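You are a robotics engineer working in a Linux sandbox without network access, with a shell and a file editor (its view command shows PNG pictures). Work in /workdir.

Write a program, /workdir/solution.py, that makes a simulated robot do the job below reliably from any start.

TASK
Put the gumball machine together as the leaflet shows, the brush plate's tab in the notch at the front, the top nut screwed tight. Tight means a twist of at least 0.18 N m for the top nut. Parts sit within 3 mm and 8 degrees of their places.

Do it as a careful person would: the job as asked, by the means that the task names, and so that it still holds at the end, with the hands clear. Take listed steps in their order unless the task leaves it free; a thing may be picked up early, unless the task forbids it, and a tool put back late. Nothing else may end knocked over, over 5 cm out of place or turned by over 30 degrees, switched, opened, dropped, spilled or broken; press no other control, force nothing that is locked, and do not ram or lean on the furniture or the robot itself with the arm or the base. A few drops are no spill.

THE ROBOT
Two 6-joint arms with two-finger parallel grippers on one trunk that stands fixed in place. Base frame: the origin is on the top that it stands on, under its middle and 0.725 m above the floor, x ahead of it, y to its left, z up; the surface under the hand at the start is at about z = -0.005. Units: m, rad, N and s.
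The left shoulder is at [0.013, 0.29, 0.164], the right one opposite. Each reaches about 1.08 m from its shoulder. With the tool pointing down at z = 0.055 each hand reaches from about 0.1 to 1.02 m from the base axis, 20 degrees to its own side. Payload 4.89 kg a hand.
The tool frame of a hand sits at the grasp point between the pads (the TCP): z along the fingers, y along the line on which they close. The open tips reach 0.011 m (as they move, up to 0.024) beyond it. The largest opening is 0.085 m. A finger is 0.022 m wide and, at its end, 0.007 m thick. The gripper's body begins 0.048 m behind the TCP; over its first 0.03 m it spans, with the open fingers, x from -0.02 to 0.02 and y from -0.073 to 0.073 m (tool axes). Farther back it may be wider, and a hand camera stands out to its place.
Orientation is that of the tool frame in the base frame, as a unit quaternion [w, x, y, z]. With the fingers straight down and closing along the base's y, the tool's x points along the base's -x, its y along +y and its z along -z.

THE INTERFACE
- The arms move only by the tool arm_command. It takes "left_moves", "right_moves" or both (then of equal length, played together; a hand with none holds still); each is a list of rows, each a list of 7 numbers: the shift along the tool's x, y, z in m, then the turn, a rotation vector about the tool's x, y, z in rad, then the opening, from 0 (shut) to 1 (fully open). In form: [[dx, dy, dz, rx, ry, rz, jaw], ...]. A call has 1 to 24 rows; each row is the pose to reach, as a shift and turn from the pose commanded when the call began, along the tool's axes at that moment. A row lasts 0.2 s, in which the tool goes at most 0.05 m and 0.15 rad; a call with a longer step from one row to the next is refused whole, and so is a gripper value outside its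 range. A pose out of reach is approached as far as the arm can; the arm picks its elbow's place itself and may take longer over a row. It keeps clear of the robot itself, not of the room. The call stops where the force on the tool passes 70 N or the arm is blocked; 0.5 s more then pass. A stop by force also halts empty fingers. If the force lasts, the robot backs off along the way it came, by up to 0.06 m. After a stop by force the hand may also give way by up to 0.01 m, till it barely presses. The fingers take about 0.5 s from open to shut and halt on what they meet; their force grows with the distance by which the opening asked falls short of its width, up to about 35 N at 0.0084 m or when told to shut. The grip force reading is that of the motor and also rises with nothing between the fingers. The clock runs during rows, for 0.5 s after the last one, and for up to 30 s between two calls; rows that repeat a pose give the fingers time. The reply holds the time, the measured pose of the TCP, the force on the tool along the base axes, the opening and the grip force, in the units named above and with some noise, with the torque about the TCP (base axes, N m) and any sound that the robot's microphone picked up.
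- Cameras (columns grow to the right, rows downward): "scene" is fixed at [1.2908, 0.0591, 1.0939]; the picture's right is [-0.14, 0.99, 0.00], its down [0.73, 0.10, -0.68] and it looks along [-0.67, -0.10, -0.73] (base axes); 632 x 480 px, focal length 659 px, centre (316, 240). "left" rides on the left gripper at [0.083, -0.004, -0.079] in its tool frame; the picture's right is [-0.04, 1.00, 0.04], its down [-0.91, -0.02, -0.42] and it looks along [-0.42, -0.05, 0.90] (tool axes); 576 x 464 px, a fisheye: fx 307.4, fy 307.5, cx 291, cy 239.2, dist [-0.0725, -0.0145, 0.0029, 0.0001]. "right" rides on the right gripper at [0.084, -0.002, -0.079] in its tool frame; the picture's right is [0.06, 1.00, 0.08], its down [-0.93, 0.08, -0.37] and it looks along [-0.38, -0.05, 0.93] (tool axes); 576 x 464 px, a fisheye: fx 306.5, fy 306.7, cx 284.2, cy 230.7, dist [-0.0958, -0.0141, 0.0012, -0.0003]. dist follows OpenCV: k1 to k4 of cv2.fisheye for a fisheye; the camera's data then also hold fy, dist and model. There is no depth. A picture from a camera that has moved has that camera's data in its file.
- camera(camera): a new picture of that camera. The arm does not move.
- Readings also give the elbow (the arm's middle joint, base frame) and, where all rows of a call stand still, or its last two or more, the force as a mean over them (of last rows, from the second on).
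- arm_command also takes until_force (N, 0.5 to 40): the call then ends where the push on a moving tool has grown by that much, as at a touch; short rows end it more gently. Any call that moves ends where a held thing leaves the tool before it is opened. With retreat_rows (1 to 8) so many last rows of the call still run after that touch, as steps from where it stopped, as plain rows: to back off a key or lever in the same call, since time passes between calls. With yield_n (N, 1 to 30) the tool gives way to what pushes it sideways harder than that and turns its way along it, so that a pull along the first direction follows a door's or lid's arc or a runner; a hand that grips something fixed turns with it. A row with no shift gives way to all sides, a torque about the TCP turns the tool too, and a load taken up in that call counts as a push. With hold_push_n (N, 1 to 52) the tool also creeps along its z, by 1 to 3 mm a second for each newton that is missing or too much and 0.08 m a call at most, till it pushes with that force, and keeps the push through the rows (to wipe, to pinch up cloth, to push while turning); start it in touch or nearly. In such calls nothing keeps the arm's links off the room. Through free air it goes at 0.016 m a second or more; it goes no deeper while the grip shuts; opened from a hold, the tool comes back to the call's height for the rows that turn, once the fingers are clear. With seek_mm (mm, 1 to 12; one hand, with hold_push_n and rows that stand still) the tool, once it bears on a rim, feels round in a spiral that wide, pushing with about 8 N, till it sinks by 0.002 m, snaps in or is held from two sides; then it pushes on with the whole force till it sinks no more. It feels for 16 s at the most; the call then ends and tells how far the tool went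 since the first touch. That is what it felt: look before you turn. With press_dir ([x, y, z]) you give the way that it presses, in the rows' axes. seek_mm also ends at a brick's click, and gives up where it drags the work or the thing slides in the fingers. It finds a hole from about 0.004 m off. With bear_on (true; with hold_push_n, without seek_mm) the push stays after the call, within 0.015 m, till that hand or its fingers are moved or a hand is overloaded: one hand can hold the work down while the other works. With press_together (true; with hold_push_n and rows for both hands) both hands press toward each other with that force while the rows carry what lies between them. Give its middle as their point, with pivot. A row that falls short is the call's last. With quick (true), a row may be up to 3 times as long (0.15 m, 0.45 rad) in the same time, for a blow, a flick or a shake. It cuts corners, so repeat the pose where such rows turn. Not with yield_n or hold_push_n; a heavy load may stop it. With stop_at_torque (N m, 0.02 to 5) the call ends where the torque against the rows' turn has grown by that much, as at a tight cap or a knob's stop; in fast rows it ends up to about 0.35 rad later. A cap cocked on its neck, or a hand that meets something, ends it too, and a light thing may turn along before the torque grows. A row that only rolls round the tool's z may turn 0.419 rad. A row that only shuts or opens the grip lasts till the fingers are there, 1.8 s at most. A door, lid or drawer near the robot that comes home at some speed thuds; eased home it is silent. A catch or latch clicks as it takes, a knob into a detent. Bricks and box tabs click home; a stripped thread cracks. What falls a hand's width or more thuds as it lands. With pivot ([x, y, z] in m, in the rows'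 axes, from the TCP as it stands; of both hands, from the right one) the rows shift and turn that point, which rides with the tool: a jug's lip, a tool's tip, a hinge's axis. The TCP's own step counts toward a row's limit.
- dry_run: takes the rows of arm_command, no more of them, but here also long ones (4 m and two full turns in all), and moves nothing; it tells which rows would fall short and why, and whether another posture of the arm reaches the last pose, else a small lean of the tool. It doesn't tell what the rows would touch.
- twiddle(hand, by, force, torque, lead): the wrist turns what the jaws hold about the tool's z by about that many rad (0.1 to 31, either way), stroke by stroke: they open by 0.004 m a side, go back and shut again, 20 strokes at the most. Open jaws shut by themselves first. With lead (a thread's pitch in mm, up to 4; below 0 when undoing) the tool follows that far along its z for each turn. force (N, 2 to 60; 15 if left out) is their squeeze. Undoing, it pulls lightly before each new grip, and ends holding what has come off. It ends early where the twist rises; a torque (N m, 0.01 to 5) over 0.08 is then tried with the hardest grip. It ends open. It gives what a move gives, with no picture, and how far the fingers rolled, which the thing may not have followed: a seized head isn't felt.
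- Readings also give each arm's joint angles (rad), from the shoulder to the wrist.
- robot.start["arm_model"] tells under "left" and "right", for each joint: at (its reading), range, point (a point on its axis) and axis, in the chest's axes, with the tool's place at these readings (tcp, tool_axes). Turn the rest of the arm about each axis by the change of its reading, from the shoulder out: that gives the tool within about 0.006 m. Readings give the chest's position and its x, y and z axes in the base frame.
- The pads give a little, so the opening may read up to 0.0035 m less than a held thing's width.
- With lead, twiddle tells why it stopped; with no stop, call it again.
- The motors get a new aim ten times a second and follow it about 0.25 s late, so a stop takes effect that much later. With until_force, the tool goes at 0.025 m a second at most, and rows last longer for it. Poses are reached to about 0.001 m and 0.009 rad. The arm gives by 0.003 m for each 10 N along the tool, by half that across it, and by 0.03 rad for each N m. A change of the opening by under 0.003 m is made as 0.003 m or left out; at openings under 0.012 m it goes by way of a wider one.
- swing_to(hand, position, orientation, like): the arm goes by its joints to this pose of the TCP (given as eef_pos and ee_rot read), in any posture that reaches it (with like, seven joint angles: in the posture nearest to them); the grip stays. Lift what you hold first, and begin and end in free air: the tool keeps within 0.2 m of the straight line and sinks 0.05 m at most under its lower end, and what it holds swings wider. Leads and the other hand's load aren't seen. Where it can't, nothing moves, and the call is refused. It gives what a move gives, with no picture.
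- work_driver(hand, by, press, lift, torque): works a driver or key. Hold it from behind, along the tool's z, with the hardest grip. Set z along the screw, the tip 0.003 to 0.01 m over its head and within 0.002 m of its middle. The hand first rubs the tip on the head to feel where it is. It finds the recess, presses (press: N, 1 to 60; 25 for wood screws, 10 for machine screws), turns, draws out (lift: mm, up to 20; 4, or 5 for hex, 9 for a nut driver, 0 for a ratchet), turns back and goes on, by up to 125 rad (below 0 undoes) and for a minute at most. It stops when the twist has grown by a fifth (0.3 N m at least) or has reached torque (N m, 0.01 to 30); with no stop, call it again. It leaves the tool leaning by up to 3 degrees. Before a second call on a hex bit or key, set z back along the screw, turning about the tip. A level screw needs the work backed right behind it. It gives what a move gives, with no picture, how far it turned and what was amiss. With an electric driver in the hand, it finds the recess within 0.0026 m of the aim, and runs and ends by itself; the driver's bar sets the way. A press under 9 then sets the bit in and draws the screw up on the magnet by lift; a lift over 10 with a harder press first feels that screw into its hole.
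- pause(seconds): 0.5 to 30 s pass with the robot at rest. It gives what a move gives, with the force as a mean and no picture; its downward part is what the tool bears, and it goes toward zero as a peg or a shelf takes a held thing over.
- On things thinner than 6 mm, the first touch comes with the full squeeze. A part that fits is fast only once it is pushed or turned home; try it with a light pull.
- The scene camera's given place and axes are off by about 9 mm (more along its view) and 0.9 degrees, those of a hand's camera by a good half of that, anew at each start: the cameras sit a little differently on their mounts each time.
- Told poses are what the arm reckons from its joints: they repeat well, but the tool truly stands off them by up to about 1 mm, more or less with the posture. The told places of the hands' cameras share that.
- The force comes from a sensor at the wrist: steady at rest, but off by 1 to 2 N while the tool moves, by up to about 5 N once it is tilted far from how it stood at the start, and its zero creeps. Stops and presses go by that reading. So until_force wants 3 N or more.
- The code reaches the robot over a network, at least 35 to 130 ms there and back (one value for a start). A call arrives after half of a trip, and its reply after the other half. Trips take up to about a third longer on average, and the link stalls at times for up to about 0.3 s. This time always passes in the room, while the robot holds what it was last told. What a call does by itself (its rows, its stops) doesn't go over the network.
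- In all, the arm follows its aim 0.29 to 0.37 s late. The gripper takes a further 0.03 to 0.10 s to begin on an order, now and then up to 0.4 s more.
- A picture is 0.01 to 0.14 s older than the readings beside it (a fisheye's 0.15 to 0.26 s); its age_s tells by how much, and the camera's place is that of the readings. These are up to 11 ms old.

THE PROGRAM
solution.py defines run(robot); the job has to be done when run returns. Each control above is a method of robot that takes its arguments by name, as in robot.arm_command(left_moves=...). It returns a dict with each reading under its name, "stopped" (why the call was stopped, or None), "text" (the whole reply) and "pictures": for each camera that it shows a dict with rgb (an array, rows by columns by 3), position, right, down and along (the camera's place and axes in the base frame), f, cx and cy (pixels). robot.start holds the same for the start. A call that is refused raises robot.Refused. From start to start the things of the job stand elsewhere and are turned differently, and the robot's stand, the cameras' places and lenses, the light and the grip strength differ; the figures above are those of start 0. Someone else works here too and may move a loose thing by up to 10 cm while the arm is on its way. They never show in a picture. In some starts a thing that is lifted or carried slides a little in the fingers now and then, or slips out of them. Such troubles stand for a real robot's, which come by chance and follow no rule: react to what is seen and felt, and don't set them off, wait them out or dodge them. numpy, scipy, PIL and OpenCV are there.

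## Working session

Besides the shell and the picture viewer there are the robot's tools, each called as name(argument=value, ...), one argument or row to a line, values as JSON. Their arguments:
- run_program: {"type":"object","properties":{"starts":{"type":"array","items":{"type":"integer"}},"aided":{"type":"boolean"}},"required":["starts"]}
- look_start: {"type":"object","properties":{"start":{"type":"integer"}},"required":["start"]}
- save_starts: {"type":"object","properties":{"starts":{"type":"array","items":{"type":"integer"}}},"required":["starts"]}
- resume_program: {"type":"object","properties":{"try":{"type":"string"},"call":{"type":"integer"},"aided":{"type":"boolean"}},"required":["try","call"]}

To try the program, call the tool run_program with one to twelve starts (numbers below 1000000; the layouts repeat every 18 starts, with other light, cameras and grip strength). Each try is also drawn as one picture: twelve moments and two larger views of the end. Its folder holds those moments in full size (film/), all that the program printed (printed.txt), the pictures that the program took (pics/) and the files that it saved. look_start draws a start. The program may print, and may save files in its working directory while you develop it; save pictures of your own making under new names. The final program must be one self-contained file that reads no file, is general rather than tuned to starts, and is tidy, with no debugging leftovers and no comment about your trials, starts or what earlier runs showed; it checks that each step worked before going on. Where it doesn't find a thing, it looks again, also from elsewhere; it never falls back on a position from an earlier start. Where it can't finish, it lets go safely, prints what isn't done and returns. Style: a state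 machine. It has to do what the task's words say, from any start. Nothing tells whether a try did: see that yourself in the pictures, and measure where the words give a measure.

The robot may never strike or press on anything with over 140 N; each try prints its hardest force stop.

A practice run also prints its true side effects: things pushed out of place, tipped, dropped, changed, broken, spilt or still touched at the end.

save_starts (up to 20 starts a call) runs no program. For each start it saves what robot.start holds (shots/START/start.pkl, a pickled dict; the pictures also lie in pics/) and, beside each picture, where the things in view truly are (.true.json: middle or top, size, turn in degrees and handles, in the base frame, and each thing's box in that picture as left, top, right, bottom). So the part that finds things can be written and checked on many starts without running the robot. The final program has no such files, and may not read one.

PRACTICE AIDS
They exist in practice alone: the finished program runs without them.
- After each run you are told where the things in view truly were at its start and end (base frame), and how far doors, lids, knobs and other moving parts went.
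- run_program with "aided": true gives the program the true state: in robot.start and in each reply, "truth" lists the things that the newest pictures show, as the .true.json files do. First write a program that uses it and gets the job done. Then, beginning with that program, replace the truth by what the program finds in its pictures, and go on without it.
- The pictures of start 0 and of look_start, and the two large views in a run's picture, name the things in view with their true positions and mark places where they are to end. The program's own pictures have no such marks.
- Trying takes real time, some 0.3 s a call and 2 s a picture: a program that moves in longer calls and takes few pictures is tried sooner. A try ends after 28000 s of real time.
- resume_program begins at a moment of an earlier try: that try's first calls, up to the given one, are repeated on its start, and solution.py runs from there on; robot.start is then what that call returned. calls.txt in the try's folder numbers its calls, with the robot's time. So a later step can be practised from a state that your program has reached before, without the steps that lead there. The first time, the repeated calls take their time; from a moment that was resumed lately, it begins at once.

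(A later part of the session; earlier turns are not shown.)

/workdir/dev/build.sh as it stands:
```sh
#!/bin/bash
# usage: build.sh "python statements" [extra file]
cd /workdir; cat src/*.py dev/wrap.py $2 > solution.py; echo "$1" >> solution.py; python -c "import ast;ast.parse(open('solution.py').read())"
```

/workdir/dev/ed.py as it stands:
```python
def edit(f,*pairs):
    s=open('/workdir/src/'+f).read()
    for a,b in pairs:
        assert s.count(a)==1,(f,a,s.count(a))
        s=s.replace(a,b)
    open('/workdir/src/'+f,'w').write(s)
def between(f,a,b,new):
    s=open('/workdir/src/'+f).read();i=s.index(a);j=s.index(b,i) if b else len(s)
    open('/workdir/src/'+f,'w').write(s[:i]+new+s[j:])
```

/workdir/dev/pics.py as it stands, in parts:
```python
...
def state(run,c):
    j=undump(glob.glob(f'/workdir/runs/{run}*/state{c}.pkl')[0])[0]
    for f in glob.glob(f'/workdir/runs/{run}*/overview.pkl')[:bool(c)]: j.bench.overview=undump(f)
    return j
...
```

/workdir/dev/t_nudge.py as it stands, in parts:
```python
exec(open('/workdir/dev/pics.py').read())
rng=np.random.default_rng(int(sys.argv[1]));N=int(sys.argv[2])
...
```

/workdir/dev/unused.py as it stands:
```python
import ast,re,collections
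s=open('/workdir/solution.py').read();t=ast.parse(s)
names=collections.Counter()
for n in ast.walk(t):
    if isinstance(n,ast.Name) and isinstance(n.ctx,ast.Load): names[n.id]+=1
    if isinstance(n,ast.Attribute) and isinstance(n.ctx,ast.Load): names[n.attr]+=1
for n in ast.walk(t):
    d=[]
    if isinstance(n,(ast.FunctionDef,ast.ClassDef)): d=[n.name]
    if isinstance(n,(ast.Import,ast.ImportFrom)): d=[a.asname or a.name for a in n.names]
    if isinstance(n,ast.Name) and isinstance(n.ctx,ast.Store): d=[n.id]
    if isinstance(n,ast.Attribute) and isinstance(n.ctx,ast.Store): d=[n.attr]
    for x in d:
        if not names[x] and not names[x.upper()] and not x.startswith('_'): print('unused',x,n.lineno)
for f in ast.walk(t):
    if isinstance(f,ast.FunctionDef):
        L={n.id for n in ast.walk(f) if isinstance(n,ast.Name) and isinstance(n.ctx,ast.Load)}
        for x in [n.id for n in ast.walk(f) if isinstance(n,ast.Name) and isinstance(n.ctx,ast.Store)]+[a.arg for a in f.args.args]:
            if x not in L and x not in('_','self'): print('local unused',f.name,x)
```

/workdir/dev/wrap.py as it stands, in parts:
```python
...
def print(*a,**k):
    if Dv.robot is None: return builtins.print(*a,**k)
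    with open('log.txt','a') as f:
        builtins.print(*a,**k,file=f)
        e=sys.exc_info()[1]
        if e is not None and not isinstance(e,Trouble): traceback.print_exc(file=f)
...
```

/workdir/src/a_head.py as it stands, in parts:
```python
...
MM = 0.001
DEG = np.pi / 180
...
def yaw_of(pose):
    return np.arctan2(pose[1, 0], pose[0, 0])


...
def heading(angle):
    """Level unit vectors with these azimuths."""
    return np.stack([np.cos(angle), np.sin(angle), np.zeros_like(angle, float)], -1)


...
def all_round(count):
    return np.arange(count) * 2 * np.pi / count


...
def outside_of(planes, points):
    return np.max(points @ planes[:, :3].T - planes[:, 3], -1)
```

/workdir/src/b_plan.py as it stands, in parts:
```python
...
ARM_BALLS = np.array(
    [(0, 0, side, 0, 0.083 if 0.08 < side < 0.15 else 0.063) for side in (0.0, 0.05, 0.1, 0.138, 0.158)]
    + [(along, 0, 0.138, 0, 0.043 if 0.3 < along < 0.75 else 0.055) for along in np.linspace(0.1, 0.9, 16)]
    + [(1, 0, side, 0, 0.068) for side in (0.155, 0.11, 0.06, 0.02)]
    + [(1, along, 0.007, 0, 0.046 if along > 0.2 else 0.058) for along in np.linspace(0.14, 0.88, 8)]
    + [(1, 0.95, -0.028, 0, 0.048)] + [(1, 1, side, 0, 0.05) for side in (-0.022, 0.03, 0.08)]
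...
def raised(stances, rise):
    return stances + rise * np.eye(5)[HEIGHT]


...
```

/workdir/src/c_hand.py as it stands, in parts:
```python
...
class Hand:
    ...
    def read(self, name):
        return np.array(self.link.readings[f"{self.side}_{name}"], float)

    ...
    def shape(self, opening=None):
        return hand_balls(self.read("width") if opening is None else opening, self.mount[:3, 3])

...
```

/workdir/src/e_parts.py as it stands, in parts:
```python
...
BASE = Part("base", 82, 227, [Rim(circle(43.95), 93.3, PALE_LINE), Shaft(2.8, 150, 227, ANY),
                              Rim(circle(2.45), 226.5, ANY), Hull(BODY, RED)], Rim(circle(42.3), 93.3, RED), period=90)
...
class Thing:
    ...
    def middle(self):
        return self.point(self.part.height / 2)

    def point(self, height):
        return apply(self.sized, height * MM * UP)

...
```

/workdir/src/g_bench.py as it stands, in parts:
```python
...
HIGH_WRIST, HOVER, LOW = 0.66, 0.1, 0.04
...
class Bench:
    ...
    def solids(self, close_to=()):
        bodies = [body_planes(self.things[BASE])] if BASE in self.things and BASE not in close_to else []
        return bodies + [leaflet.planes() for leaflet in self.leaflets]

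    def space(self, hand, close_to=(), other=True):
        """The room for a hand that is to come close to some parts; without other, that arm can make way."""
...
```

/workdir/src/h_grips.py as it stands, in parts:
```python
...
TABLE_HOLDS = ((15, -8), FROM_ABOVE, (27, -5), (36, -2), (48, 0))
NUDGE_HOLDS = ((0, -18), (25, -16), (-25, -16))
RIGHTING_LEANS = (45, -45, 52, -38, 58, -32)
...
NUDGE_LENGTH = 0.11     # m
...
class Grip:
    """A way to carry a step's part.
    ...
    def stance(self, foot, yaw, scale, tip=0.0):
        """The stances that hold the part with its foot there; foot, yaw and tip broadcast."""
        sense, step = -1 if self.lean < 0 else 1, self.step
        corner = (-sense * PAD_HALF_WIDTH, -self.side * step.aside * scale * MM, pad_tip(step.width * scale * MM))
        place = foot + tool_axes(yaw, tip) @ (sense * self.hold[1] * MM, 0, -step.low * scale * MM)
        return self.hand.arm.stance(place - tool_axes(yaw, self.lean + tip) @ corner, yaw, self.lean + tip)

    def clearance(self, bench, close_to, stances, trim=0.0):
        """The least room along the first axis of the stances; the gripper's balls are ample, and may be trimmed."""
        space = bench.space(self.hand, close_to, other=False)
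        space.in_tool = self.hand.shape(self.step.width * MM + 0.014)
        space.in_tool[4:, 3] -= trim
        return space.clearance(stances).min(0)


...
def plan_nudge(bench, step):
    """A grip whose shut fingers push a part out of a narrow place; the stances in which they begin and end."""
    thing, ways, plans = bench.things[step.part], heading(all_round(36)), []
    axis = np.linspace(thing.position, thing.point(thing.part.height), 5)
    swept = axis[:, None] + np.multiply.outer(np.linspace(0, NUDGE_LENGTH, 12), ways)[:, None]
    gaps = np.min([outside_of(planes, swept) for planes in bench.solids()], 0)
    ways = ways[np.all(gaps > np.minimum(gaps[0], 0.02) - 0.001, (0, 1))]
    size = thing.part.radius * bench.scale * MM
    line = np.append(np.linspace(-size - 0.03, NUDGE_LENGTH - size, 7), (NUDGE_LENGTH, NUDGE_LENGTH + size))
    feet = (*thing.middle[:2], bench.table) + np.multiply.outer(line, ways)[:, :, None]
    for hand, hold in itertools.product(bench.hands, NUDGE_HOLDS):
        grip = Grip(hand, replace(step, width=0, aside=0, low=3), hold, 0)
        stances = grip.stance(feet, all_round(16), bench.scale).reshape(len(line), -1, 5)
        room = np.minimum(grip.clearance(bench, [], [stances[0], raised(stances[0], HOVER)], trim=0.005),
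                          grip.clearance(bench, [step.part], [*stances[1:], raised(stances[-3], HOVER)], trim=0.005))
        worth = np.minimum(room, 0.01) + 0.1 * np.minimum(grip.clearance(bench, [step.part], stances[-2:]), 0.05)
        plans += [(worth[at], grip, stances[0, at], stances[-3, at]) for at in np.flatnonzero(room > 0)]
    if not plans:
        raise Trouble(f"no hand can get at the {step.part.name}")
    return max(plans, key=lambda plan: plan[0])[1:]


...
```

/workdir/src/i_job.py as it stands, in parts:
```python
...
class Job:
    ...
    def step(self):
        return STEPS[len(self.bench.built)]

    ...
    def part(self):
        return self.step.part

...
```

```bash
cd /workdir && cut -c1-200 runs/094_start760/log.txt | head -40; (python dev/t_nudge.py 0 9 > /tmp/n0.txt 2>&1 & python dev/t_nudge.py 1 9 > /tmp/n1.txt 2>&1; wait); cat /tmp/n0.txt /tmp/n1.txt | tr ' ' '\n' | grep : | sed -E 's/^(.)[0-9]*:(.).*/\1\2/' | sort | uniq -c; grep -v "^0" /tmp/n0.txt /tmp/n1.txt
```

```text
[call 255 t 625 real 0] 2 CHOOSE
CHOOSE: no hand can stand the rod sleeve up
    grip left (25, -12) 0 yaws 0 0 room 0 
[call 255 t 625 real 3] 2 NUDGE
NUDGE: no hand can get at the rod sleeve
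[call 255 t 625 real 4] 2 RECOVER
[call 255 t 625 real 4] 2 SEEK
    fit base pic 80 agree 0.79 seen 2.00 shift [ 0.6 -0.3  1.2] yaw 0.7 true-est [-1. -1. -0.] tall -1 yaw -1
    find rod sleeve pic 80 ('0.53', 95.3, array([ 0.5456, -0.2683,  0.0034]), array([ 0.5498, -0.8302, -0.0924]), 'true-est [-1.  1.  1.] tall -39 yaw 5')
    find rod sleeve pic 80 ('0.53', 95.3, array([ 0.5456, -0.2683,  0.0034]), array([ 0.5498, -0.8302, -0.0924]), 'true-est [-1.  1.  1.] tall -39 yaw 5')
    find rod sleeve pic 82 ('0.72', 95.3, array([ 0.5457, -0.2673,  0.0034]), array([ 0.5951, -0.7983, -0.0924]), 'true-est [-1.  0.  1.] tall -39 yaw 2')
[call 267 t 662 real 43] 2 CHOOSE
CHOOSE: no hand can stand the rod sleeve up
    grip left (25, -12) 0 yaws 0 0 room 0 
[call 267 t 662 real 45] 2 NUDGE
NUDGE: no hand can get at the rod sleeve
[call 267 t 662 real 47] 2 RECOVER
[call 267 t 662 real 47] 2 SEEK
    fit base pic 84 agree 0.79 seen 2.00 shift [ 0.1 -0.3  1.7] yaw 0.1 true-est [-1. -0. -1.] tall -1 yaw -1
    find rod sleeve pic 84 ('0.53', 95.3, array([ 0.5451, -0.2676,  0.0034]), array([ 0.5597, -0.8235, -0.0924]), 'true-est [-0.  1.  1.] tall -39 yaw 5')
    find rod sleeve pic 84 ('0.53', 95.3, array([ 0.5451, -0.2676,  0.0034]), array([ 0.5597, -0.8235, -0.0924]), 'true-est [-0.  1.  1.] tall -39 yaw 5')
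    find rod sleeve pic 86 ('0.74', 95.3, array([ 0.546 , -0.2673,  0.0034]), array([ 0.5954, -0.7981, -0.0924]), 'true-est [-1.  0.  1.] tall -39 yaw 2')
[call 277 t 691 real 77] 2 CHOOSE
CHOOSE: no hand can stand the rod sleeve up
    grip left (25, -12) 0 yaws 0 0 room 0 
[call 277 t 691 real 80] 2 NUDGE
NUDGE: no hand can get at the rod sleeve
[call 277 t 691 real 81] 2 RECOVER
[call 277 t 691 real 81] 2 SEEK
    fit base pic 88 agree 0.79 seen 2.00 shift [-0.   0.   1.1] yaw -0.1 true-est [-1. -0. -0.] tall -1 yaw -1
    find rod sleeve pic 88 ('0.56', 95.3, array([ 0.5455, -0.2682,  0.0034]), array([ 0.5531, -0.828 , -0.0924]), 'true-est [-1.  1.  1.] tall -39 yaw 5')
    find rod sleeve pic 88 ('0.56', 95.3, array([ 0.5455, -0.2682,  0.0034]), array([ 0.5531, -0.828 , -0.0924]), 'true-est [-1.  1.  1.] tall -39 yaw 5')
    find rod sleeve pic 90 ('0.73', 95.3, array([ 0.5458, -0.2673,  0.0034]), array([ 0.5949, -0.7985, -0.0924]), 'true-est [-1.  0.  1.] tall -39 yaw 2')
[call 287 t 719 real 112] 2 CHOOSE
CHOOSE: no hand can stand the rod sleeve up
    grip left (25, -12) 0 yaws 0 0 room 0 
[call 287 t 719 real 115] 2 NUDGE
NUDGE: no hand can get at the rod sleeve
[call 287 t 719 real 116] 2 RECOVER
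[call 287 t 719 real 116] 2 SEEK
     36 nL
      5 nN
      8 nR
      5 nX
     45 sL
     22 sN
     23 sR
     18 sX
```

```bash
cd /workdir && python - <<'EOF'
exec(open('/workdir/dev/pics.py').read())
j=state('093_start760',255);bench=j.bench;B=j.base;step=j.step
thing, ways, plans = bench.things[step.part], heading(yaw_of(B.pose)+np.array([170,175,180,185,190,-10,-5,0,5])*DEG), []
axis = np.linspace(thing.position, thing.point(thing.part.height), 5)
swept = axis[:, None] + np.multiply.outer(np.linspace(0, NUDGE_LENGTH, 12), ways)[:, None]
gaps = np.min([outside_of(planes, swept) for planes in bench.solids()], 0)
print((gaps - np.minimum(gaps[0], 0.02)).min((0,1))*1e3)
size = thing.part.radius * bench.scale * MM
line = np.append(np.linspace(-size - 0.03, NUDGE_LENGTH - size, 7), (NUDGE_LENGTH, NUDGE_LENGTH + size))
feet = (*thing.middle[:2], bench.table) + np.multiply.outer(line, ways)[:, :, None]
for hand, hold in itertools.product(bench.hands, NUDGE_HOLDS+((45,-14),(-45,-14))):
    grip = Grip(hand, replace(step, width=0, aside=0, low=3), hold, 0)
    st = grip.stance(feet, all_round(16), bench.scale)
    r0=grip.clearance(bench, [], [st[0], raised(st[0], HOVER)], trim=0.005);r1=grip.clearance(bench, [step.part], [*st[1:], raised(st[-3], HOVER)], trim=0.005)
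    k=np.minimum(r0,r1).argmax(1)
    sp=bench.space(hand,[step.part],other=False);sp.in_tool=hand.shape(.014);sp.in_tool[4:,3]-=.005
    g=sp.gaps(st[:,2,k[2]]);u=np.unravel_index(g.argmin(),g.shape)
    print(hand.side,hold,(r0[range(9),k]*1e3).round(),(r1[range(9),k]*1e3).round(),u[0],u[1]-len(ARM_BALLS))
EOF
```

```text
[ -6.8965  -3.4614  -0.       0.       0.      -9.7487 -13.0954 -17.3177 -26.8365]
left (0, -18) [-300. -300. -300. -300. -300.    5.    5.    5.    6.] [ -24.  -26.  -29.  -33.  -34. -300. -300. -300. -300.] 0 12
left (25, -16) [  6.   5.   2.  -4. -11.  23.  24.  25.  27.] [  6.   5.   2.  -2.  -7. -15. -15. -21. -25.] 0 17
left (-25, -16) [  6.   5.   2.  -4. -11.  23.  24.  25.  27.] [  6.   5.   2.  -2.  -7. -15. -15. -21. -25.] 0 16
left (45, -14) [-12. -15. -12.  -9. -14.  17.  17.  18.  12.] [ -5. -13. -14. -15. -16. -10. -17. -16. -14.] 4 0
left (-45, -14) [-12. -15. -12.  -9. -14.  17.  17.  18.  12.] [ -5. -13. -14. -15. -16. -10. -17. -16. -14.] 4 0
right (0, -18) [-10. -16. -12.  -5. -12. -10.  -6.  -3.   1.] [-15. -14. -15. -17. -15. -15. -16. -15. -19.] 4 13
right (25, -16) [ 13.   7.   1.  -5. -11.  -3.   2.  -2.  -6.] [-15. -15. -15. -15. -18.  -3.  -0.   0.  -3.] 3 10
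right (-25, -16) [ 13.   7.   1.  -5. -11.  -3.   2.  -2.  -6.] [-15. -15. -15. -15. -18.  -3.  -0.   0.  -3.] 3 11
right (45, -14) [ 10.  10.   4.  -2.  -8. -18. -12.  -5.   0.] [-17. -11. -12. -17. -20. -14. -10.  -5.  -7.] 8 -4
right (-45, -14) [-16. -16. -16. -16. -16. -18. -12.  -5.   0.] [-17. -16. -16. -17. -20. -16. -16. -16. -16.] 0 7
```

```bash
cd /workdir && python - <<'EOF'
exec(open('/workdir/dev/ed.py').read())
edit('h_grips.py',("""    thing, ways, plans = bench.things[step.part], heading(all_round(36)), []
""","""    thing, ways, plans = bench.things[step.part], heading(yaw_of(bench.things[BASE].pose) + all_round(48)), []
"""),("np.minimum(gaps[0], 0.02) - 0.001","np.minimum(gaps[0], 0.02) - 0.002"),
("((0, -18), (25, -16), (-25, -16))","((0, -19), (25, -18), (-25, -18))"))
EOF
dev/build.sh "Dv.resume=('092_start760',255);Dv.stop=(2,'APPROACH')"
```

```text
(no output)
```

resume_program(
  try="092_start760",
  call=255,
  aided=true,
)

```text
start 760: the program ran to its end; ended at 679 s after 15 calls; force stops 0; side effects: none; picture: runs/095_start760/film.png
truly, at the start (base frame, m): candy wheel middle [0.716, -0.394, 0.008], turned -66.0 degrees; brush plate middle [0.785, -0.167, 0.003], turned -48.0 degrees; rod sleeve middle [0.495, -0.259, 0.036], turned -133.0 degrees; gasket middle [0.699, -0.649, -0.002], turned 154.0 degrees; globe middle [0.542, 0.045, 0.054], turned -3.0 degrees; gumball machine lid middle [0.555, -0.48, 0.01], turned -31.0 degrees; top nut middle [0.689, -0.059, 0.006], turned 88.0 degrees; gumball machine base middle [0.63, -0.251, 0.113], turned 41.0 degrees; thumb nut middle [0.503, 0.286, 0.007], turned -40.0 degrees; scrap tray middle [0.707, 0.275, 0.007], turned 116.0 degrees; thumb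 nut middle [0.529, 0.345, 0.007], turned -26.0 degrees
truly, at the end (base frame, m): candy wheel middle [0.626, -0.247, 0.083], turned -79.0 degrees; brush plate middle [0.637, -0.258, 0.089], turned 41.0 degrees; rod sleeve middle [0.502, -0.197, 0.004], turned -141.0 degrees; gasket middle [0.699, -0.649, -0.002], turned 154.0 degrees; globe middle [0.542, 0.045, 0.054], turned -3.0 degrees; gumball machine lid middle [0.555, -0.48, 0.01], turned -31.0 degrees; top nut middle [0.689, -0.059, 0.006], turned 88.0 degrees; gumball machine base middle [0.63, -0.251, 0.113], turned 41.0 degrees; leaflet middle [0.271, -0.487, 0.124], turned 79.0 degrees
```

```bash
cd /workdir && cut -c1-200 runs/095_start760/log.txt | head -40; (python dev/t_nudge.py 0 9 > /tmp/n0.txt 2>&1 & python dev/t_nudge.py 1 9 > /tmp/n1.txt 2>&1; wait); cat /tmp/n0.txt /tmp/n1.txt | tr ' ' '\n' | grep : | sed -E 's/^(.)[0-9]*:(.).*/\1\2/' | sort | uniq -c; grep -v "^0" /tmp/n0.txt /tmp/n1.txt
```

```text
[call 255 t 625 real 0] 2 CHOOSE
CHOOSE: no hand can stand the rod sleeve up
    grip left (25, -12) 0 yaws 0 0 room 0 
[call 255 t 625 real 3] 2 NUDGE
    feel False h 11.8 df [0.6 0.2 0. ]
    feel False h 11.5 df [-0.5 -0.4 -0.5]
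[call 262 t 658 real 41] 2 SEEK
    fit base pic 80 agree 0.92 seen 2.00 shift [ 0.7 -1.8  0.7] yaw 0.4 true-est [-1.  1.  0.] tall -1 yaw -1
    find rod sleeve pic 80 ('0.76', 95.3, array([ 0.5023, -0.197 ,  0.0034]), array([ 0.5939, -0.7992, -0.0924]), 'true-est [-0.  0.  1.] tall -39 yaw 2')
    find rod sleeve pic 80 ('0.76', 95.3, array([ 0.5023, -0.197 ,  0.0034]), array([ 0.5939, -0.7992, -0.0924]), 'true-est [-0.  0.  1.] tall -39 yaw 2')
    find rod sleeve pic 82 ('0.75', 95.3, array([ 0.5024, -0.1964,  0.0034]), array([ 0.5964, -0.7973, -0.0924]), 'true-est [-0. -1.  1.] tall -39 yaw 2')
[call 270 t 679 real 67] 2 CHOOSE
    grip right (15, -8) 0 yaws 127 7 room 33 [ 0.4484 -0.1703]
[call 270 t 679 real 72] 2 APPROACH
     36 nL
      5 nN
      8 nR
      5 nX
     45 sL
     23 sN
     23 sR
     17 sX
```

```bash
cd /workdir && (python dev/t_all.py 0 > /tmp/a0.txt 2>&1 & python dev/t_all.py 1 > /tmp/a1.txt 2>&1; wait); cut -c1-230 /tmp/a0.txt /tmp/a1.txt; cat src/*.py > solution.py; python dev/unused.py; awk 'length>120' solution.py; wc -l solution.py
```

```text
126  l56:48 r50:40 l31:36 r56:35 r42:40 r50:35 l36:22* |  33 40 23 27 31 49 20 29 36
128  r56:58 r56:37 r31:59 r56:55 r42:69 r50:73 l36:24* |  72 29 28 X X 4 57 41 30
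t58  r0:23* l56:12 r31:26 r42:16 r42:64 r50:27 l15:52* |  8 10 10 X X X 13 24 21
t42  r50:9 r50:9 r31:37 r42:40 r42:42 r35:37 r0:39 |  13 12 6 30 4 2 30 24 25
t80  l56:28 l56:13 l31:36 l56:30 l42:50 l35:34 l0:13 |  X 4 3 X X 12 31 25 7
t82  r27:10* l15:32* r31:50 r42:19 r42:49 r0:39 r0:27 |  X 5 -1 X 5 -2 10 22 20
t84  l56:35 l50:13 l31:35 l56:42 l42:83 l50:38 l48:32* |  X X X X 12 X 23 23 11
t86  r56:29 r50:17 r31:50 r56:55 r42:85 r50:67 r0:41 |  21 26 1 13 X -4 50 25 40
t88  r56:36 r56:51 r31:66 r56:35 r42:89 r50:41 r0:29 |  33 -0 20 35 -7 0 24 16 14
t37  r56:17 r56:20 r31:61 r56:55 r42:77 r50:81 r0:28 |  25 17 25 X 9 X 69 48 46
t39  r56:60 r50:22 r31:36 r56:55 r42:87 r50:80 l0:74 |  38 24 39 X -0 20 25 44 21
131  r56:40 l50:21 r31:66 r56:55 r42:72 r50:67 r0:17 |  29 -7 8 -0 19 -2 27 43 39
t79  r56:27 r56:10 r31:45 r56:38 r42:88 r50:62 r15:41* |  15 2 5 -7 5 26 23 23 19
t81  r56:34 r56:43 r31:42 r56:47 r42:83 r50:74 l0:19 |  11 48 22 66 41 36 27 38 27
137  r27:7* l27:22* r31:35 r34:17 r42:37 r35:21 l48:25* |  X X -2 14 X X 17 16 X
t85  r50:31 l50:34 r31:58 r56:44 r42:49 r50:59 l0:19 |  11 6 12 X 5 35 12 28 33
t87  l56:17 r50:11 l31:44 l56:37 l42:84 l50:24 r15:68* |  3 12 17 X 2 X 14 11 35
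t89  r50:47 r15:33* r31:37 r56:24 r42:45 r35:25 r0:40 |  46 23 22 4 7 -4 9 14 25
local unused edges eye
2570 solution.py
```

```bash
cd /workdir && cp solution.py bak/solution_096.py && cp -r src bak/src_096 && grep -c "Dv\." solution.py
```

```text
0
```

run_program(
  starts=[770,771,772,773,774,775,776,777,778,779,780,781],
)

```text
start 770: the program ran to its end; ended at 850 s after 351 calls; force stops 0; side effects: none; picture: runs/096_start770/film.png
truly, at the start (base frame, m): candy wheel middle [0.132, -0.277, 0.008], turned 150.0 degrees; brush plate middle [0.231, -0.104, 0.002], turned 4.0 degrees; rod sleeve middle [0.258, -0.392, 0.037], turned 134.0 degrees; gasket middle [0.413, -0.405, -0.003], turned 110.0 degrees; globe middle [0.175, 0.106, 0.056], turned 54.0 degrees; gumball machine lid middle [0.565, -0.251, 0.01], turned -44.0 degrees; top nut middle [0.149, -0.125, 0.006], turned 37.0 degrees; leaflet middle [0.272, -0.649, 0.132], turned 132.0 degrees; gumball machine base middle [0.321, -0.209, 0.118], turned 130.0 degrees
truly, at the end (base frame, m): candy wheel middle [0.316, -0.214, 0.085], turned 9.0 degrees; brush plate middle [0.329, -0.203, 0.092], turned 129.0 degrees; rod sleeve middle [0.317, -0.214, 0.145], turned -180.0 degrees; gasket middle [0.316, -0.213, 0.074], turned 140.0 degrees; globe middle [0.316, -0.215, 0.142], turned 2.0 degrees; gumball machine lid middle [0.317, -0.214, 0.215], turned -32.0 degrees; top nut middle [0.316, -0.213, 0.245], turned 160.0 degrees; gumball machine base middle [0.322, -0.209, 0.118], turned 130.0 degrees; thumb nut middle [-0.135, 0.098, 0.006], turned 79.0 degrees
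the gumball machine is put together

start 771: the program ran to its end; ended at 1029 s after 455 calls; force stops 0; side effects: none; picture: runs/096_start771/film.png
truly, at the start (base frame, m): candy wheel middle [0.435, 0.321, 0.011], turned -13.0 degrees; brush plate middle [0.187, 0.288, 0.005], turned -14.0 degrees; rod sleeve middle [0.295, 0.557, 0.04], turned 67.0 degrees; gasket middle [0.397, 0.773, 0.0], turned -30.0 degrees; globe middle [0.282, 0.103, 0.059], turned -64.0 degrees; gumball machine lid middle [0.451, 0.548, 0.013], turned 163.0 degrees; top nut middle [0.424, 0.236, 0.009], turned 136.0 degrees; thumb nut middle [0.417, -0.15, 0.009], turned -151.0 degrees; scrap tray middle [0.279, -0.144, 0.008], turned -100.0 degrees; thumb nut middle [0.398, -0.195, 0.009], turned -155.0 degrees
truly, at the end (base frame, m): candy wheel middle [0.313, 0.413, 0.089], turned 9.0 degrees; brush plate middle [0.298, 0.421, 0.096], turned -115.0 degrees; rod sleeve middle [0.314, 0.412, 0.149], turned 37.0 degrees; gasket middle [0.312, 0.412, 0.078], turned -52.0 degrees; globe middle [0.314, 0.412, 0.146], turned -3.0 degrees; gumball machine lid middle [0.314, 0.412, 0.219], turned 142.0 degrees; top nut middle [0.313, 0.413, 0.249], turned 83.0 degrees; gumball machine base middle [0.307, 0.415, 0.121], turned -115.0 degrees; scrap tray middle [0.279, -0.144, 0.008], turned -100.0 degrees; thumb nut middle [0.417, -0.15, 0.009], turned -151.0 degrees; thumb nut middle [0.398, -0.195, 0.009], turned -155.0 degrees
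the globe is not where it was
the gumball machine is put together

start 772: the program ran to its end; ended at 859 s after 376 calls; force stops 0; side effects: none; picture: runs/096_start772/film.png
truly, at the start (base frame, m): candy wheel middle [0.376, -0.098, 0.009], turned -7.0 degrees; brush plate middle [0.398, 0.164, 0.004], turned 96.0 degrees; rod sleeve middle [0.367, -0.206, 0.035], turned 161.0 degrees; gasket middle [0.037, -0.227, 0.0], turned -45.0 degrees; globe middle [0.446, 0.365, 0.052], turned 10.0 degrees; gumball machine lid middle [0.136, -0.067, 0.011], turned -130.0 degrees; top nut middle [0.294, 0.284, 0.008], turned -19.0 degrees; scrap tray middle [0.608, 0.502, 0.009], turned 51.0 degrees; thumb nut middle [0.492, 0.564, 0.009], turned -38.0 degrees; gumball machine base middle [0.275, 0.063, 0.108], turned 24.0 degrees; thumb nut middle [0.533, 0.607, 0.009], turned -83.0 degrees
truly, at the end (base frame, m): candy wheel middle [0.273, 0.068, 0.079], turned 24.0 degrees; brush plate middle [0.279, 0.054, 0.085], turned 24.0 degrees; rod sleeve middle [0.273, 0.068, 0.132], turned -160.0 degrees; gasket middle [0.272, 0.069, 0.069], turned -80.0 degrees; globe middle [0.272, 0.068, 0.129], turned 1.0 degrees; gumball machine lid middle [0.273, 0.068, 0.194], turned -115.0 degrees; top nut middle [0.273, 0.068, 0.221], turned -49.0 degrees; gumball machine base middle [0.275, 0.063, 0.108], turned 24.0 degrees; leaflet middle [-0.176, 0.061, 0.132], turned 51.0 degrees
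the globe is not where it was
the gumball machine is put together

start 773: the program ran to its end; ended at 953 s after 426 calls; force stops 0; side effects: none; picture: runs/096_start773/film.png
truly, at the start (base frame, m): candy wheel middle [0.595, -0.124, 0.01], turned 39.0 degrees; brush plate middle [0.726, -0.482, 0.005], turned 22.0 degrees; rod sleeve middle [0.789, -0.344, 0.037], turned -48.0 degrees; gasket middle [0.581, -0.643, 0.0], turned 141.0 degrees; globe middle [0.738, 0.021, 0.055], turned 100.0 degrees; gumball machine lid middle [0.563, -0.411, 0.012], turned -4.0 degrees; top nut middle [0.47, -0.192, 0.008], turned 87.0 degrees; leaflet middle [0.3, -0.435, 0.121], turned 93.0 degrees; gumball machine base middle [0.616, -0.273, 0.112], turned 140.0 degrees; thumb nut middle [0.509, 0.271, 0.01], turned -10.0 degrees; thumb nut middle [0.507, 0.326, 0.01], turned -59.0 degrees; scrap tray middle [0.698, 0.272, 0.008], turned 81.0 degrees
truly, at the end (base frame, m): candy wheel middle [0.613, -0.278, 0.082], turned 33.0 degrees; brush plate middle [0.624, -0.266, 0.088], turned 140.0 degrees; rod sleeve middle [0.613, -0.279, 0.138], turned 6.0 degrees; gasket middle [0.613, -0.279, 0.072], turned 178.0 degrees; globe middle [0.613, -0.278, 0.134], turned 76.0 degrees; gumball machine lid middle [0.613, -0.279, 0.201], turned 9.0 degrees; top nut middle [0.613, -0.278, 0.229], turned 95.0 degrees; leaflet middle [0.3, -0.435, 0.121], turned 93.0 degrees; gumball machine base middle [0.616, -0.273, 0.112], turned 140.0 degrees
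LOWER: the brush plate does not go down to its seat
the gumball machine is put together

start 774: the program ran to its end; ended at 964 s after 412 calls; force stops 0; side effects: none; picture: runs/096_start774/film.png
truly, at the start (base frame, m): candy wheel middle [0.52, -0.192, 0.009], turned 179.0 degrees; brush plate middle [0.373, 0.004, 0.003], turned 74.0 degrees; rod sleeve middle [0.24, -0.238, 0.036], turned -81.0 degrees; gasket middle [0.639, -0.306, -0.001], turned -49.0 degrees; globe middle [0.166, 0.175, 0.053], turned -151.0 degrees; gumball machine lid middle [0.489, -0.347, 0.011], turned -23.0 degrees; top nut middle [0.21, -0.124, 0.007], turned 105.0 degrees; leaflet middle [0.356, -0.508, 0.123], turned 146.0 degrees; gumball machine base middle [0.324, -0.137, 0.111], turned -175.0 degrees
truly, at the end (base frame, m): candy wheel middle [0.326, -0.143, 0.081], turned -176.0 degrees; brush plate middle [0.323, -0.128, 0.087], turned -174.0 degrees; rod sleeve middle [0.325, -0.143, 0.136], turned -64.0 degrees; gasket middle [0.325, -0.144, 0.071], turned -20.0 degrees; globe middle [0.325, -0.144, 0.133], turned 163.0 degrees; gumball machine lid middle [0.326, -0.144, 0.201], turned -7.0 degrees; top nut middle [0.325, -0.143, 0.228], turned -62.0 degrees
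CARRY: the lid slipped out of the fingers
the gumball machine is put together

start 775: the program ran to its end; ended at 916 s after 354 calls; force stops 0; side effects: none; picture: runs/096_start775/film.png
truly, at the start (base frame, m): candy wheel middle [0.226, -0.279, 0.009], turned 146.0 degrees; brush plate middle [0.273, -0.051, 0.004], turned 157.0 degrees; rod sleeve middle [0.496, -0.221, 0.037], turned 144.0 degrees; gasket middle [0.762, -0.349, -0.001], turned 98.0 degrees; globe middle [0.175, 0.133, 0.056], turned 65.0 degrees; gumball machine lid middle [0.462, -0.427, 0.011], turned 150.0 degrees; top nut middle [0.147, -0.052, 0.007], turned 162.0 degrees; leaflet middle [0.337, -0.601, 0.118], turned 130.0 degrees; gumball machine base middle [0.345, -0.166, 0.116], turned 121.0 degrees
truly, at the end (base frame, m): candy wheel middle [0.34, -0.169, 0.085], turned 121.0 degrees; brush plate middle [0.354, -0.161, 0.091], turned 120.0 degrees; rod sleeve middle [0.339, -0.169, 0.143], turned 159.0 degrees; gasket middle [0.34, -0.17, 0.074], turned 113.0 degrees; globe middle [0.34, -0.169, 0.139], turned 20.0 degrees; gumball machine lid middle [0.34, -0.169, 0.21], turned -166.0 degrees; top nut middle [0.339, -0.169, 0.239], turned -106.0 degrees; gumball machine base middle [0.345, -0.166, 0.116], turned 121.0 degrees
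the gumball machine is put together

start 776: the program ran to its end; ended at 1223 s after 551 calls; force stops 0; side effects: none; picture: runs/096_start776/film.png
truly, at the start (base frame, m): candy wheel middle [0.556, -0.26, 0.014], turned 133.0 degrees; brush plate middle [0.311, -0.02, 0.008], turned -138.0 degrees; rod sleeve middle [0.516, -0.037, 0.043], turned -104.0 degrees; gasket middle [0.782, -0.4, 0.003], turned 8.0 degrees; globe middle [0.165, 0.069, 0.062], turned -151.0 degrees; gumball machine lid middle [0.503, -0.401, 0.016], turned 33.0 degrees; top nut middle [0.267, -0.283, 0.012], turned -42.0 degrees; leaflet middle [0.361, -0.572, 0.131], turned 146.0 degrees; gumball machine base middle [0.381, -0.187, 0.124], turned 163.0 degrees
truly, at the end (base frame, m): candy wheel middle [0.38, -0.193, 0.092], turned 162.0 degrees; brush plate middle [0.385, -0.177, 0.098], turned 166.0 degrees; rod sleeve middle [0.38, -0.194, 0.152], turned 11.0 degrees; gasket middle [0.381, -0.193, 0.081], turned 22.0 degrees; globe middle [0.38, -0.194, 0.148], turned 164.0 degrees; gumball machine lid middle [0.38, -0.193, 0.221], turned 64.0 degrees; top nut middle [0.38, -0.193, 0.251], turned 51.0 degrees; thumb nut middle [-0.123, 0.045, 0.013], turned 24.0 degrees; leaflet middle [-0.391, 0.045, 0.131], turned 139.0 degrees; thumb nut middle [-0.166, 0.089, 0.013], turned 58.0 degrees
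GRASP: the rod sleeve slipped out of the fingers
STAND_UP: the rod sleeve slipped out of the fingers
CARRY: the rod sleeve slipped out of the fingers
the gumball machine is put together

start 777: the program ran to its end; ended at 1100 s after 447 calls; force stops 0; side effects: none; picture: runs/096_start777/film.png
truly, at the start (base frame, m): candy wheel middle [0.448, -0.024, 0.009], turned 105.0 degrees; brush plate middle [0.268, -0.093, 0.004], turned 116.0 degrees; rod sleeve middle [0.361, -0.319, 0.036], turned 82.0 degrees; gasket middle [0.667, -0.366, -0.001], turned -10.0 degrees; globe middle [0.151, 0.087, 0.054], turned 31.0 degrees; gumball machine lid middle [0.563, -0.269, 0.011], turned 130.0 degrees; top nut middle [0.141, -0.203, 0.007], turned -49.0 degrees; leaflet middle [0.329, -0.608, 0.121], turned 141.0 degrees; gumball machine base middle [0.366, -0.188, 0.112], turned 162.0 degrees
truly, at the end (base frame, m): candy wheel middle [0.364, -0.195, 0.082], turned 43.0 degrees; brush plate middle [0.369, -0.18, 0.088], turned 161.0 degrees; rod sleeve middle [0.364, -0.194, 0.138], turned 116.0 degrees; gasket middle [0.365, -0.194, 0.072], turned 13.0 degrees; globe middle [0.364, -0.195, 0.135], turned -24.0 degrees; gumball machine lid middle [0.364, -0.195, 0.203], turned 143.0 degrees; top nut middle [0.364, -0.194, 0.232], turned -113.0 degrees
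APPROACH: no free way for the left arm
SCREW: the top nut did not catch its thread
the gumball machine is put together

start 778: the program ran to its end; ended at 1098 s after 470 calls; force stops 0; side effects: none; picture: runs/096_start778/film.png
truly, at the start (base frame, m): candy wheel middle [0.716, -0.394, 0.008], turned -66.0 degrees; brush plate middle [0.785, -0.167, 0.003], turned -48.0 degrees; rod sleeve middle [0.495, -0.259, 0.036], turned -133.0 degrees; gasket middle [0.699, -0.649, -0.002], turned 154.0 degrees; globe middle [0.542, 0.045, 0.054], turned -3.0 degrees; gumball machine lid middle [0.555, -0.48, 0.01], turned -31.0 degrees; top nut middle [0.689, -0.059, 0.006], turned 88.0 degrees; gumball machine base middle [0.63, -0.251, 0.113], turned 41.0 degrees; thumb nut middle [0.503, 0.286, 0.007], turned -40.0 degrees; scrap tray middle [0.707, 0.275, 0.007], turned 116.0 degrees; thumb nut middle [0.529, 0.345, 0.007], turned -26.0 degrees; thumb nut middle [0.513, 0.419, 0.007], turned -40.0 degrees
truly, at the end (base frame, m): candy wheel middle [0.626, -0.247, 0.083], turned 46.0 degrees; brush plate middle [0.638, -0.26, 0.089], turned 42.0 degrees; rod sleeve middle [0.627, -0.247, 0.14], turned -125.0 degrees; gasket middle [0.626, -0.247, 0.072], turned -173.0 degrees; globe middle [0.625, -0.248, 0.136], turned -33.0 degrees; gumball machine lid middle [0.626, -0.247, 0.206], turned 32.0 degrees; top nut middle [0.626, -0.247, 0.235], turned -18.0 degrees; leaflet middle [0.271, -0.487, 0.124], turned 79.0 degrees; thumb nut middle [0.503, 0.286, 0.007], turned -40.0 degrees; gumball machine base middle [0.63, -0.252, 0.113], turned 42.0 degrees
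SET_DOWN: the candy wheel slipped out of the fingers
LOWER: the brush plate does not go down to its seat
the gumball machine is put together

start 779: the program ran to its end; ended at 804 s after 354 calls; force stops 0; side effects: none; picture: runs/096_start779/film.png
truly, at the start (base frame, m): candy wheel middle [0.668, -0.478, 0.012], turned 141.0 degrees; brush plate middle [0.293, -0.071, 0.007], turned 40.0 degrees; rod sleeve middle [0.536, 0.017, 0.038], turned 91.0 degrees; gasket middle [0.685, -0.123, 0.002], turned -39.0 degrees; globe middle [0.151, 0.11, 0.056], turned 91.0 degrees; gumball machine lid middle [0.537, -0.339, 0.014], turned 11.0 degrees; top nut middle [0.251, -0.171, 0.01], turned 138.0 degrees; leaflet middle [0.376, -0.553, 0.137], turned 146.0 degrees; gumball machine base middle [0.393, -0.158, 0.111], turned 164.0 degrees
truly, at the end (base frame, m): candy wheel middle [0.392, -0.162, 0.082], turned 165.0 degrees; brush plate middle [0.397, -0.148, 0.088], turned 164.0 degrees; rod sleeve middle [0.391, -0.163, 0.136], turned 76.0 degrees; gasket middle [0.393, -0.163, 0.072], turned -38.0 degrees; globe middle [0.391, -0.163, 0.133], turned 47.0 degrees; gumball machine lid middle [0.392, -0.163, 0.198], turned 37.0 degrees; top nut middle [0.392, -0.163, 0.225], turned 12.0 degrees; gumball machine base middle [0.393, -0.157, 0.111], turned 164.0 degrees; thumb nut middle [-0.16, 0.113, 0.012], turned 31.0 degrees; thumb nut middle [-0.117, 0.075, 0.012], turned 68.0 degrees; thumb nut middle [-0.213, 0.161, 0.012], turned 86.0 degrees; leaflet middle [-0.395, 0.054, 0.137], turned 140.0 degrees; scrap tray middle [-0.017, 0.221, 0.011], turned 130.0 degrees
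the gumball machine is put together

start 780: the program ran to its end; ended at 1129 s after 437 calls; force stops 0; side effects: none; picture: runs/096_start780/film.png
truly, at the start (base frame, m): candy wheel middle [0.766, -0.24, 0.008], turned 168.0 degrees; brush plate middle [0.643, 0.028, 0.003], turned -16.0 degrees; rod sleeve middle [0.777, -0.092, 0.034], turned 170.0 degrees; gasket middle [0.573, -0.559, -0.002], turned 88.0 degrees; globe middle [0.666, 0.158, 0.052], turned -12.0 degrees; gumball machine lid middle [0.606, -0.377, 0.01], turned 14.0 degrees; top nut middle [0.443, -0.095, 0.006], turned 174.0 degrees; thumb nut middle [0.512, 0.372, 0.008], turned -56.0 degrees; scrap tray middle [0.664, 0.387, 0.006], turned 75.0 degrees; thumb nut middle [0.523, 0.438, 0.008], turned 44.0 degrees; gumball machine base middle [0.623, -0.177, 0.108], turned 103.0 degrees; thumb nut middle [0.531, 0.502, 0.008], turned -18.0 degrees; leaflet middle [0.291, -0.401, 0.123], turned 91.0 degrees
truly, at the end (base frame, m): candy wheel middle [0.617, -0.179, 0.078], turned -137.0 degrees; brush plate middle [0.633, -0.174, 0.085], turned 104.0 degrees; rod sleeve middle [0.617, -0.179, 0.133], turned 164.0 degrees; gasket middle [0.618, -0.178, 0.069], turned 110.0 degrees; globe middle [0.593, -0.168, 0.137], turned -22.0 degrees; gumball machine lid middle [0.606, -0.377, 0.01], turned 14.0 degrees; top nut middle [0.443, -0.095, 0.006], turned 174.0 degrees; leaflet middle [0.291, -0.401, 0.123], turned 91.0 degrees
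CARRY: the globe slipped out of the fingers
INSPECT: the globe does not show in its place
SEEK: not found: globe
SEEK: not found: globe
SEEK: not found: globe
not fitted: globe, lid, top nut

start 781: the program ran to its end; ended at 914 s after 382 calls; force stops 0; side effects: none; picture: runs/096_start781/film.png
truly, at the start (base frame, m): candy wheel middle [0.471, 0.114, 0.008], turned -160.0 degrees; rod sleeve middle [0.38, -0.009, 0.034], turned -150.0 degrees; gasket middle [-0.02, -0.168, -0.002], turned -37.0 degrees; globe middle [0.569, 0.221, 0.051], turned -57.0 degrees; gumball machine lid middle [0.207, 0.298, 0.01], turned 108.0 degrees; top nut middle [0.388, 0.221, 0.006], turned -72.0 degrees; thumb nut middle [0.528, 0.587, 0.008], turned -75.0 degrees; scrap tray middle [0.639, 0.536, 0.007], turned 38.0 degrees; thumb nut middle [0.573, 0.626, 0.008], turned -80.0 degrees; thumb nut middle [0.631, 0.674, 0.008], turned -95.0 degrees
truly, at the end (base frame, m): candy wheel middle [0.269, 0.092, 0.078], turned -138.0 degrees; brush plate middle [0.283, 0.095, 0.084], turned 101.0 degrees; rod sleeve middle [0.269, 0.093, 0.132], turned -134.0 degrees; gasket middle [0.269, 0.094, 0.068], turned -54.0 degrees; globe middle [0.268, 0.093, 0.128], turned -49.0 degrees; gumball machine lid middle [0.269, 0.093, 0.194], turned 94.0 degrees; top nut middle [0.269, 0.093, 0.221], turned 176.0 degrees; gumball machine base middle [0.274, 0.094, 0.107], turned 102.0 degrees
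the gumball machine is put together
```

```bash
cd /workdir && ls runs/096_start780 runs/096_start780/pics | tr '\n' ' ' | cut -c1-3000; echo; grep -n "" runs/096_start780/calls.txt | sed -n '225,345p' | cut -c1-170
```

```text
runs/096_start780: calls.txt film film.png pics printed.txt solution.py  runs/096_start780/pics: 000_left.json 000_left.png 000_right.json 000_right.png 000_scene.json 000_scene.png 005_left.json 005_left.png 008_left.json 008_left.png 011_left.json 011_left.png 013_left.json 013_left.png 016_left.json 016_left.png 020_right.json 020_right.png 022_right.json 022_right.png 025_right.json 025_right.png 027_right.json 027_right.png 030_right.json 030_right.png 034_right.json 034_right.png 038_left.json 038_left.png 042_left.json 042_left.png 046_right.json 046_right.png 049_right.json 049_right.png 051_right.json 051_right.png 054_right.json 054_right.png 056_right.json 056_right.png 062_right.json 062_right.png 065_right.json 065_right.png 069_right.json 069_right.png 071_right.json 071_right.png 074_right.json 074_right.png 086_right.json 086_right.png 088_right.json 088_right.png 091_right.json 091_right.png 095_right.json 095_right.png 097_right.json 097_right.png 099_right.json 099_right.png 102_right.json 102_right.png 107_right.json 107_right.png 111_right.json 111_right.png 116_right.json 116_right.png 118_right.json 118_right.png 120_right.json 120_right.png 132_right.json 132_right.png 134_right.json 134_right.png 136_right.json 136_right.png 138_right.json 138_right.png 140_right.json 140_right.png 143_right.json 143_right.png 145_right.json 145_right.png 147_right.json 147_right.png 152_right.json 152_right.png 156_right.json 156_right.png 159_right.json 159_right.png 161_right.json 161_right.png 163_right.json 163_right.png 175_right.json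 175_right.png 177_right.json 177_right.png 179_right.json 179_right.png 181_right.json 181_right.png 183_right.json 183_right.png 185_right.json 185_right.png 189_right.json 189_right.png 191_right.json 191_right.png 196_right.json 196_right.png 199_right.json 199_right.png 203_right.json 203_right.png 205_right.json 205_right.png 208_right.json 208_right.png 254_right.json 254_right.png 256_right.json 256_right.png 258_right.json 258_right.png 260_right.json 260_right.png 263_right.json 263_right.png 265_right.json 265_right.png 267_right.json 267_right.png 269_right.json 269_right.png 274_right.json 274_right.png 277_right.json 277_right.png 285_right.json 285_right.png 288_left.json 288_left.png 291_left.json 291_left.png 293_left.json 293_left.png 296_right.json 296_right.png 298_right.json 298_right.png 300_right.json 300_right.png 304_right.json 304_right.png 306_right.json 306_right.png 311_right.json 311_right.png 314_right.json 314_right.png 317_right.json 317_right.png 320_right.json 320_right.png 324_right.json 324_right.png 362_right.json 362_right.png 364_right.json 364_right.png 366_right.json 366_right.png 368_right.json 368_right.png 370_right.json 370_right.png 373_right.json 373_right.png 375_right.json 375_right.png 377_left.json 377_left.png 379_left.json 379_left.png 382_right.json 382_right.png 384_left.json 384_left.png 386_right.json 386_right.png 388_left.json 388_left.png 392_

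225:225 479.7 s arm_command
226:226 479.9 s camera
227:227 482.7 s arm_command
228:228 482.8 s camera
229:229 487.9 s arm_command
230:230 488.0 s camera
231:231 490.2 s arm_command
232:232 490.4 s camera
233:233 492.0 s arm_command
234:234 493.0 s arm_command
235:235 495.9 s arm_command
236:236 497.3 s arm_command
237:237 497.4 s camera
238:238 498.7 s arm_command
239:239 500.1 s arm_command
240:240 500.2 s camera
241:241 505.6 s arm_command
242:242 506.6 s arm_command
243:243 508.0 s arm_command
244:244 509.1 s arm_command
245:245 510.7 s arm_command
246:246 513.6 s arm_command
247:247 513.8 s camera
248:248 518.0 s arm_command
249:249 522.7 s arm_command
250:250 522.8 s camera
251:251 534.7 s arm_command
252:252 534.9 s camera
253:253 540.2 s arm_command
254:254 540.4 s camera
255:255 545.6 s arm_command
256:256 549.0 s arm_command
257:257 549.1 s camera
258:258 551.2 s arm_command
259:259 551.4 s camera
260:260 554.0 s arm_command
261:261 554.1 s camera
262:262 558.8 s arm_command
263:263 563.0 s arm_command
264:264 563.1 s camera
265:265 565.4 s arm_command
266:266 565.5 s camera
267:267 567.1 s arm_command
268:268 568.1 s arm_command
269:269 571.1 s arm_command
270:270 572.6 s arm_command
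271:271 572.8 s camera
272:272 574.0 s arm_command
273:273 575.4 s arm_command
274:274 575.5 s camera
275:275 580.6 s arm_command
276:276 584.9 s arm_command
277:277 585.1 s camera
278:278 586.6 s arm_command
279:279 587.8 s arm_command
280:280 587.9 s camera
281:281 593.0 s arm_command
282:282 595.6 s arm_command
283:283 595.7 s camera
284:284 597.2 s arm_command
285:285 598.8 s arm_command
286:286 600.0 s arm_command
287:287 601.3 s arm_command
288:288 602.5 s arm_command
289:289 604.0 s arm_command
290:290 605.2 s arm_command
291:291 606.6 s arm_command
292:292 607.8 s arm_command
293:293 609.2 s arm_command
294:294 610.4 s arm_command
295:295 611.9 s arm_command
296:296 613.0 s arm_command
297:297 614.5 s arm_command
298:298 615.6 s arm_command
299:299 617.0 s arm_command
300:300 618.2 s arm_command
301:301 619.6 s arm_command
302:302 620.8 s arm_command
303:303 622.3 s arm_command
304:304 623.4 s arm_command
305:305 625.0 s arm_command
306:306 626.2 s arm_command
307:307 627.6 s arm_command
308:308 628.7 s arm_command
309:309 630.1 s arm_command
310:310 631.2 s arm_command
311:311 632.7 s arm_command
312:312 633.8 s arm_command
313:313 635.2 s arm_command
314:314 636.4 s arm_command
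315:315 637.9 s arm_command
316:316 638.8 s arm_command
317:317 640.2 s arm_command
318:318 641.8 s arm_command
319:319 643.4 s arm_command
320:320 643.5 s camera
321:321 645.8 s arm_command
322:322 645.9 s camera
323:323 648.7 s arm_command
324:324 648.9 s camera
325:325 651.5 s arm_command
326:326 651.6 s camera
327:327 655.0 s arm_command
328:328 655.1 s camera
329:329 665.3 s arm_command
330:330 665.4 s camera
331:331 675.4 s arm_command
332:332 675.5 s camera
333:333 685.2 s arm_command
334:334 685.4 s camera
335:335 692.0 s arm_command
336:336 692.1 s camera
337:337 701.0 s arm_command
338:338 701.2 s camera
339:339 710.5 s arm_command
340:340 710.6 s camera
341:341 719.2 s arm_command
342:342 719.4 s camera
343:343 728.6 s arm_command
344:344 728.8 s camera
345:345 736.1 s arm_command
```

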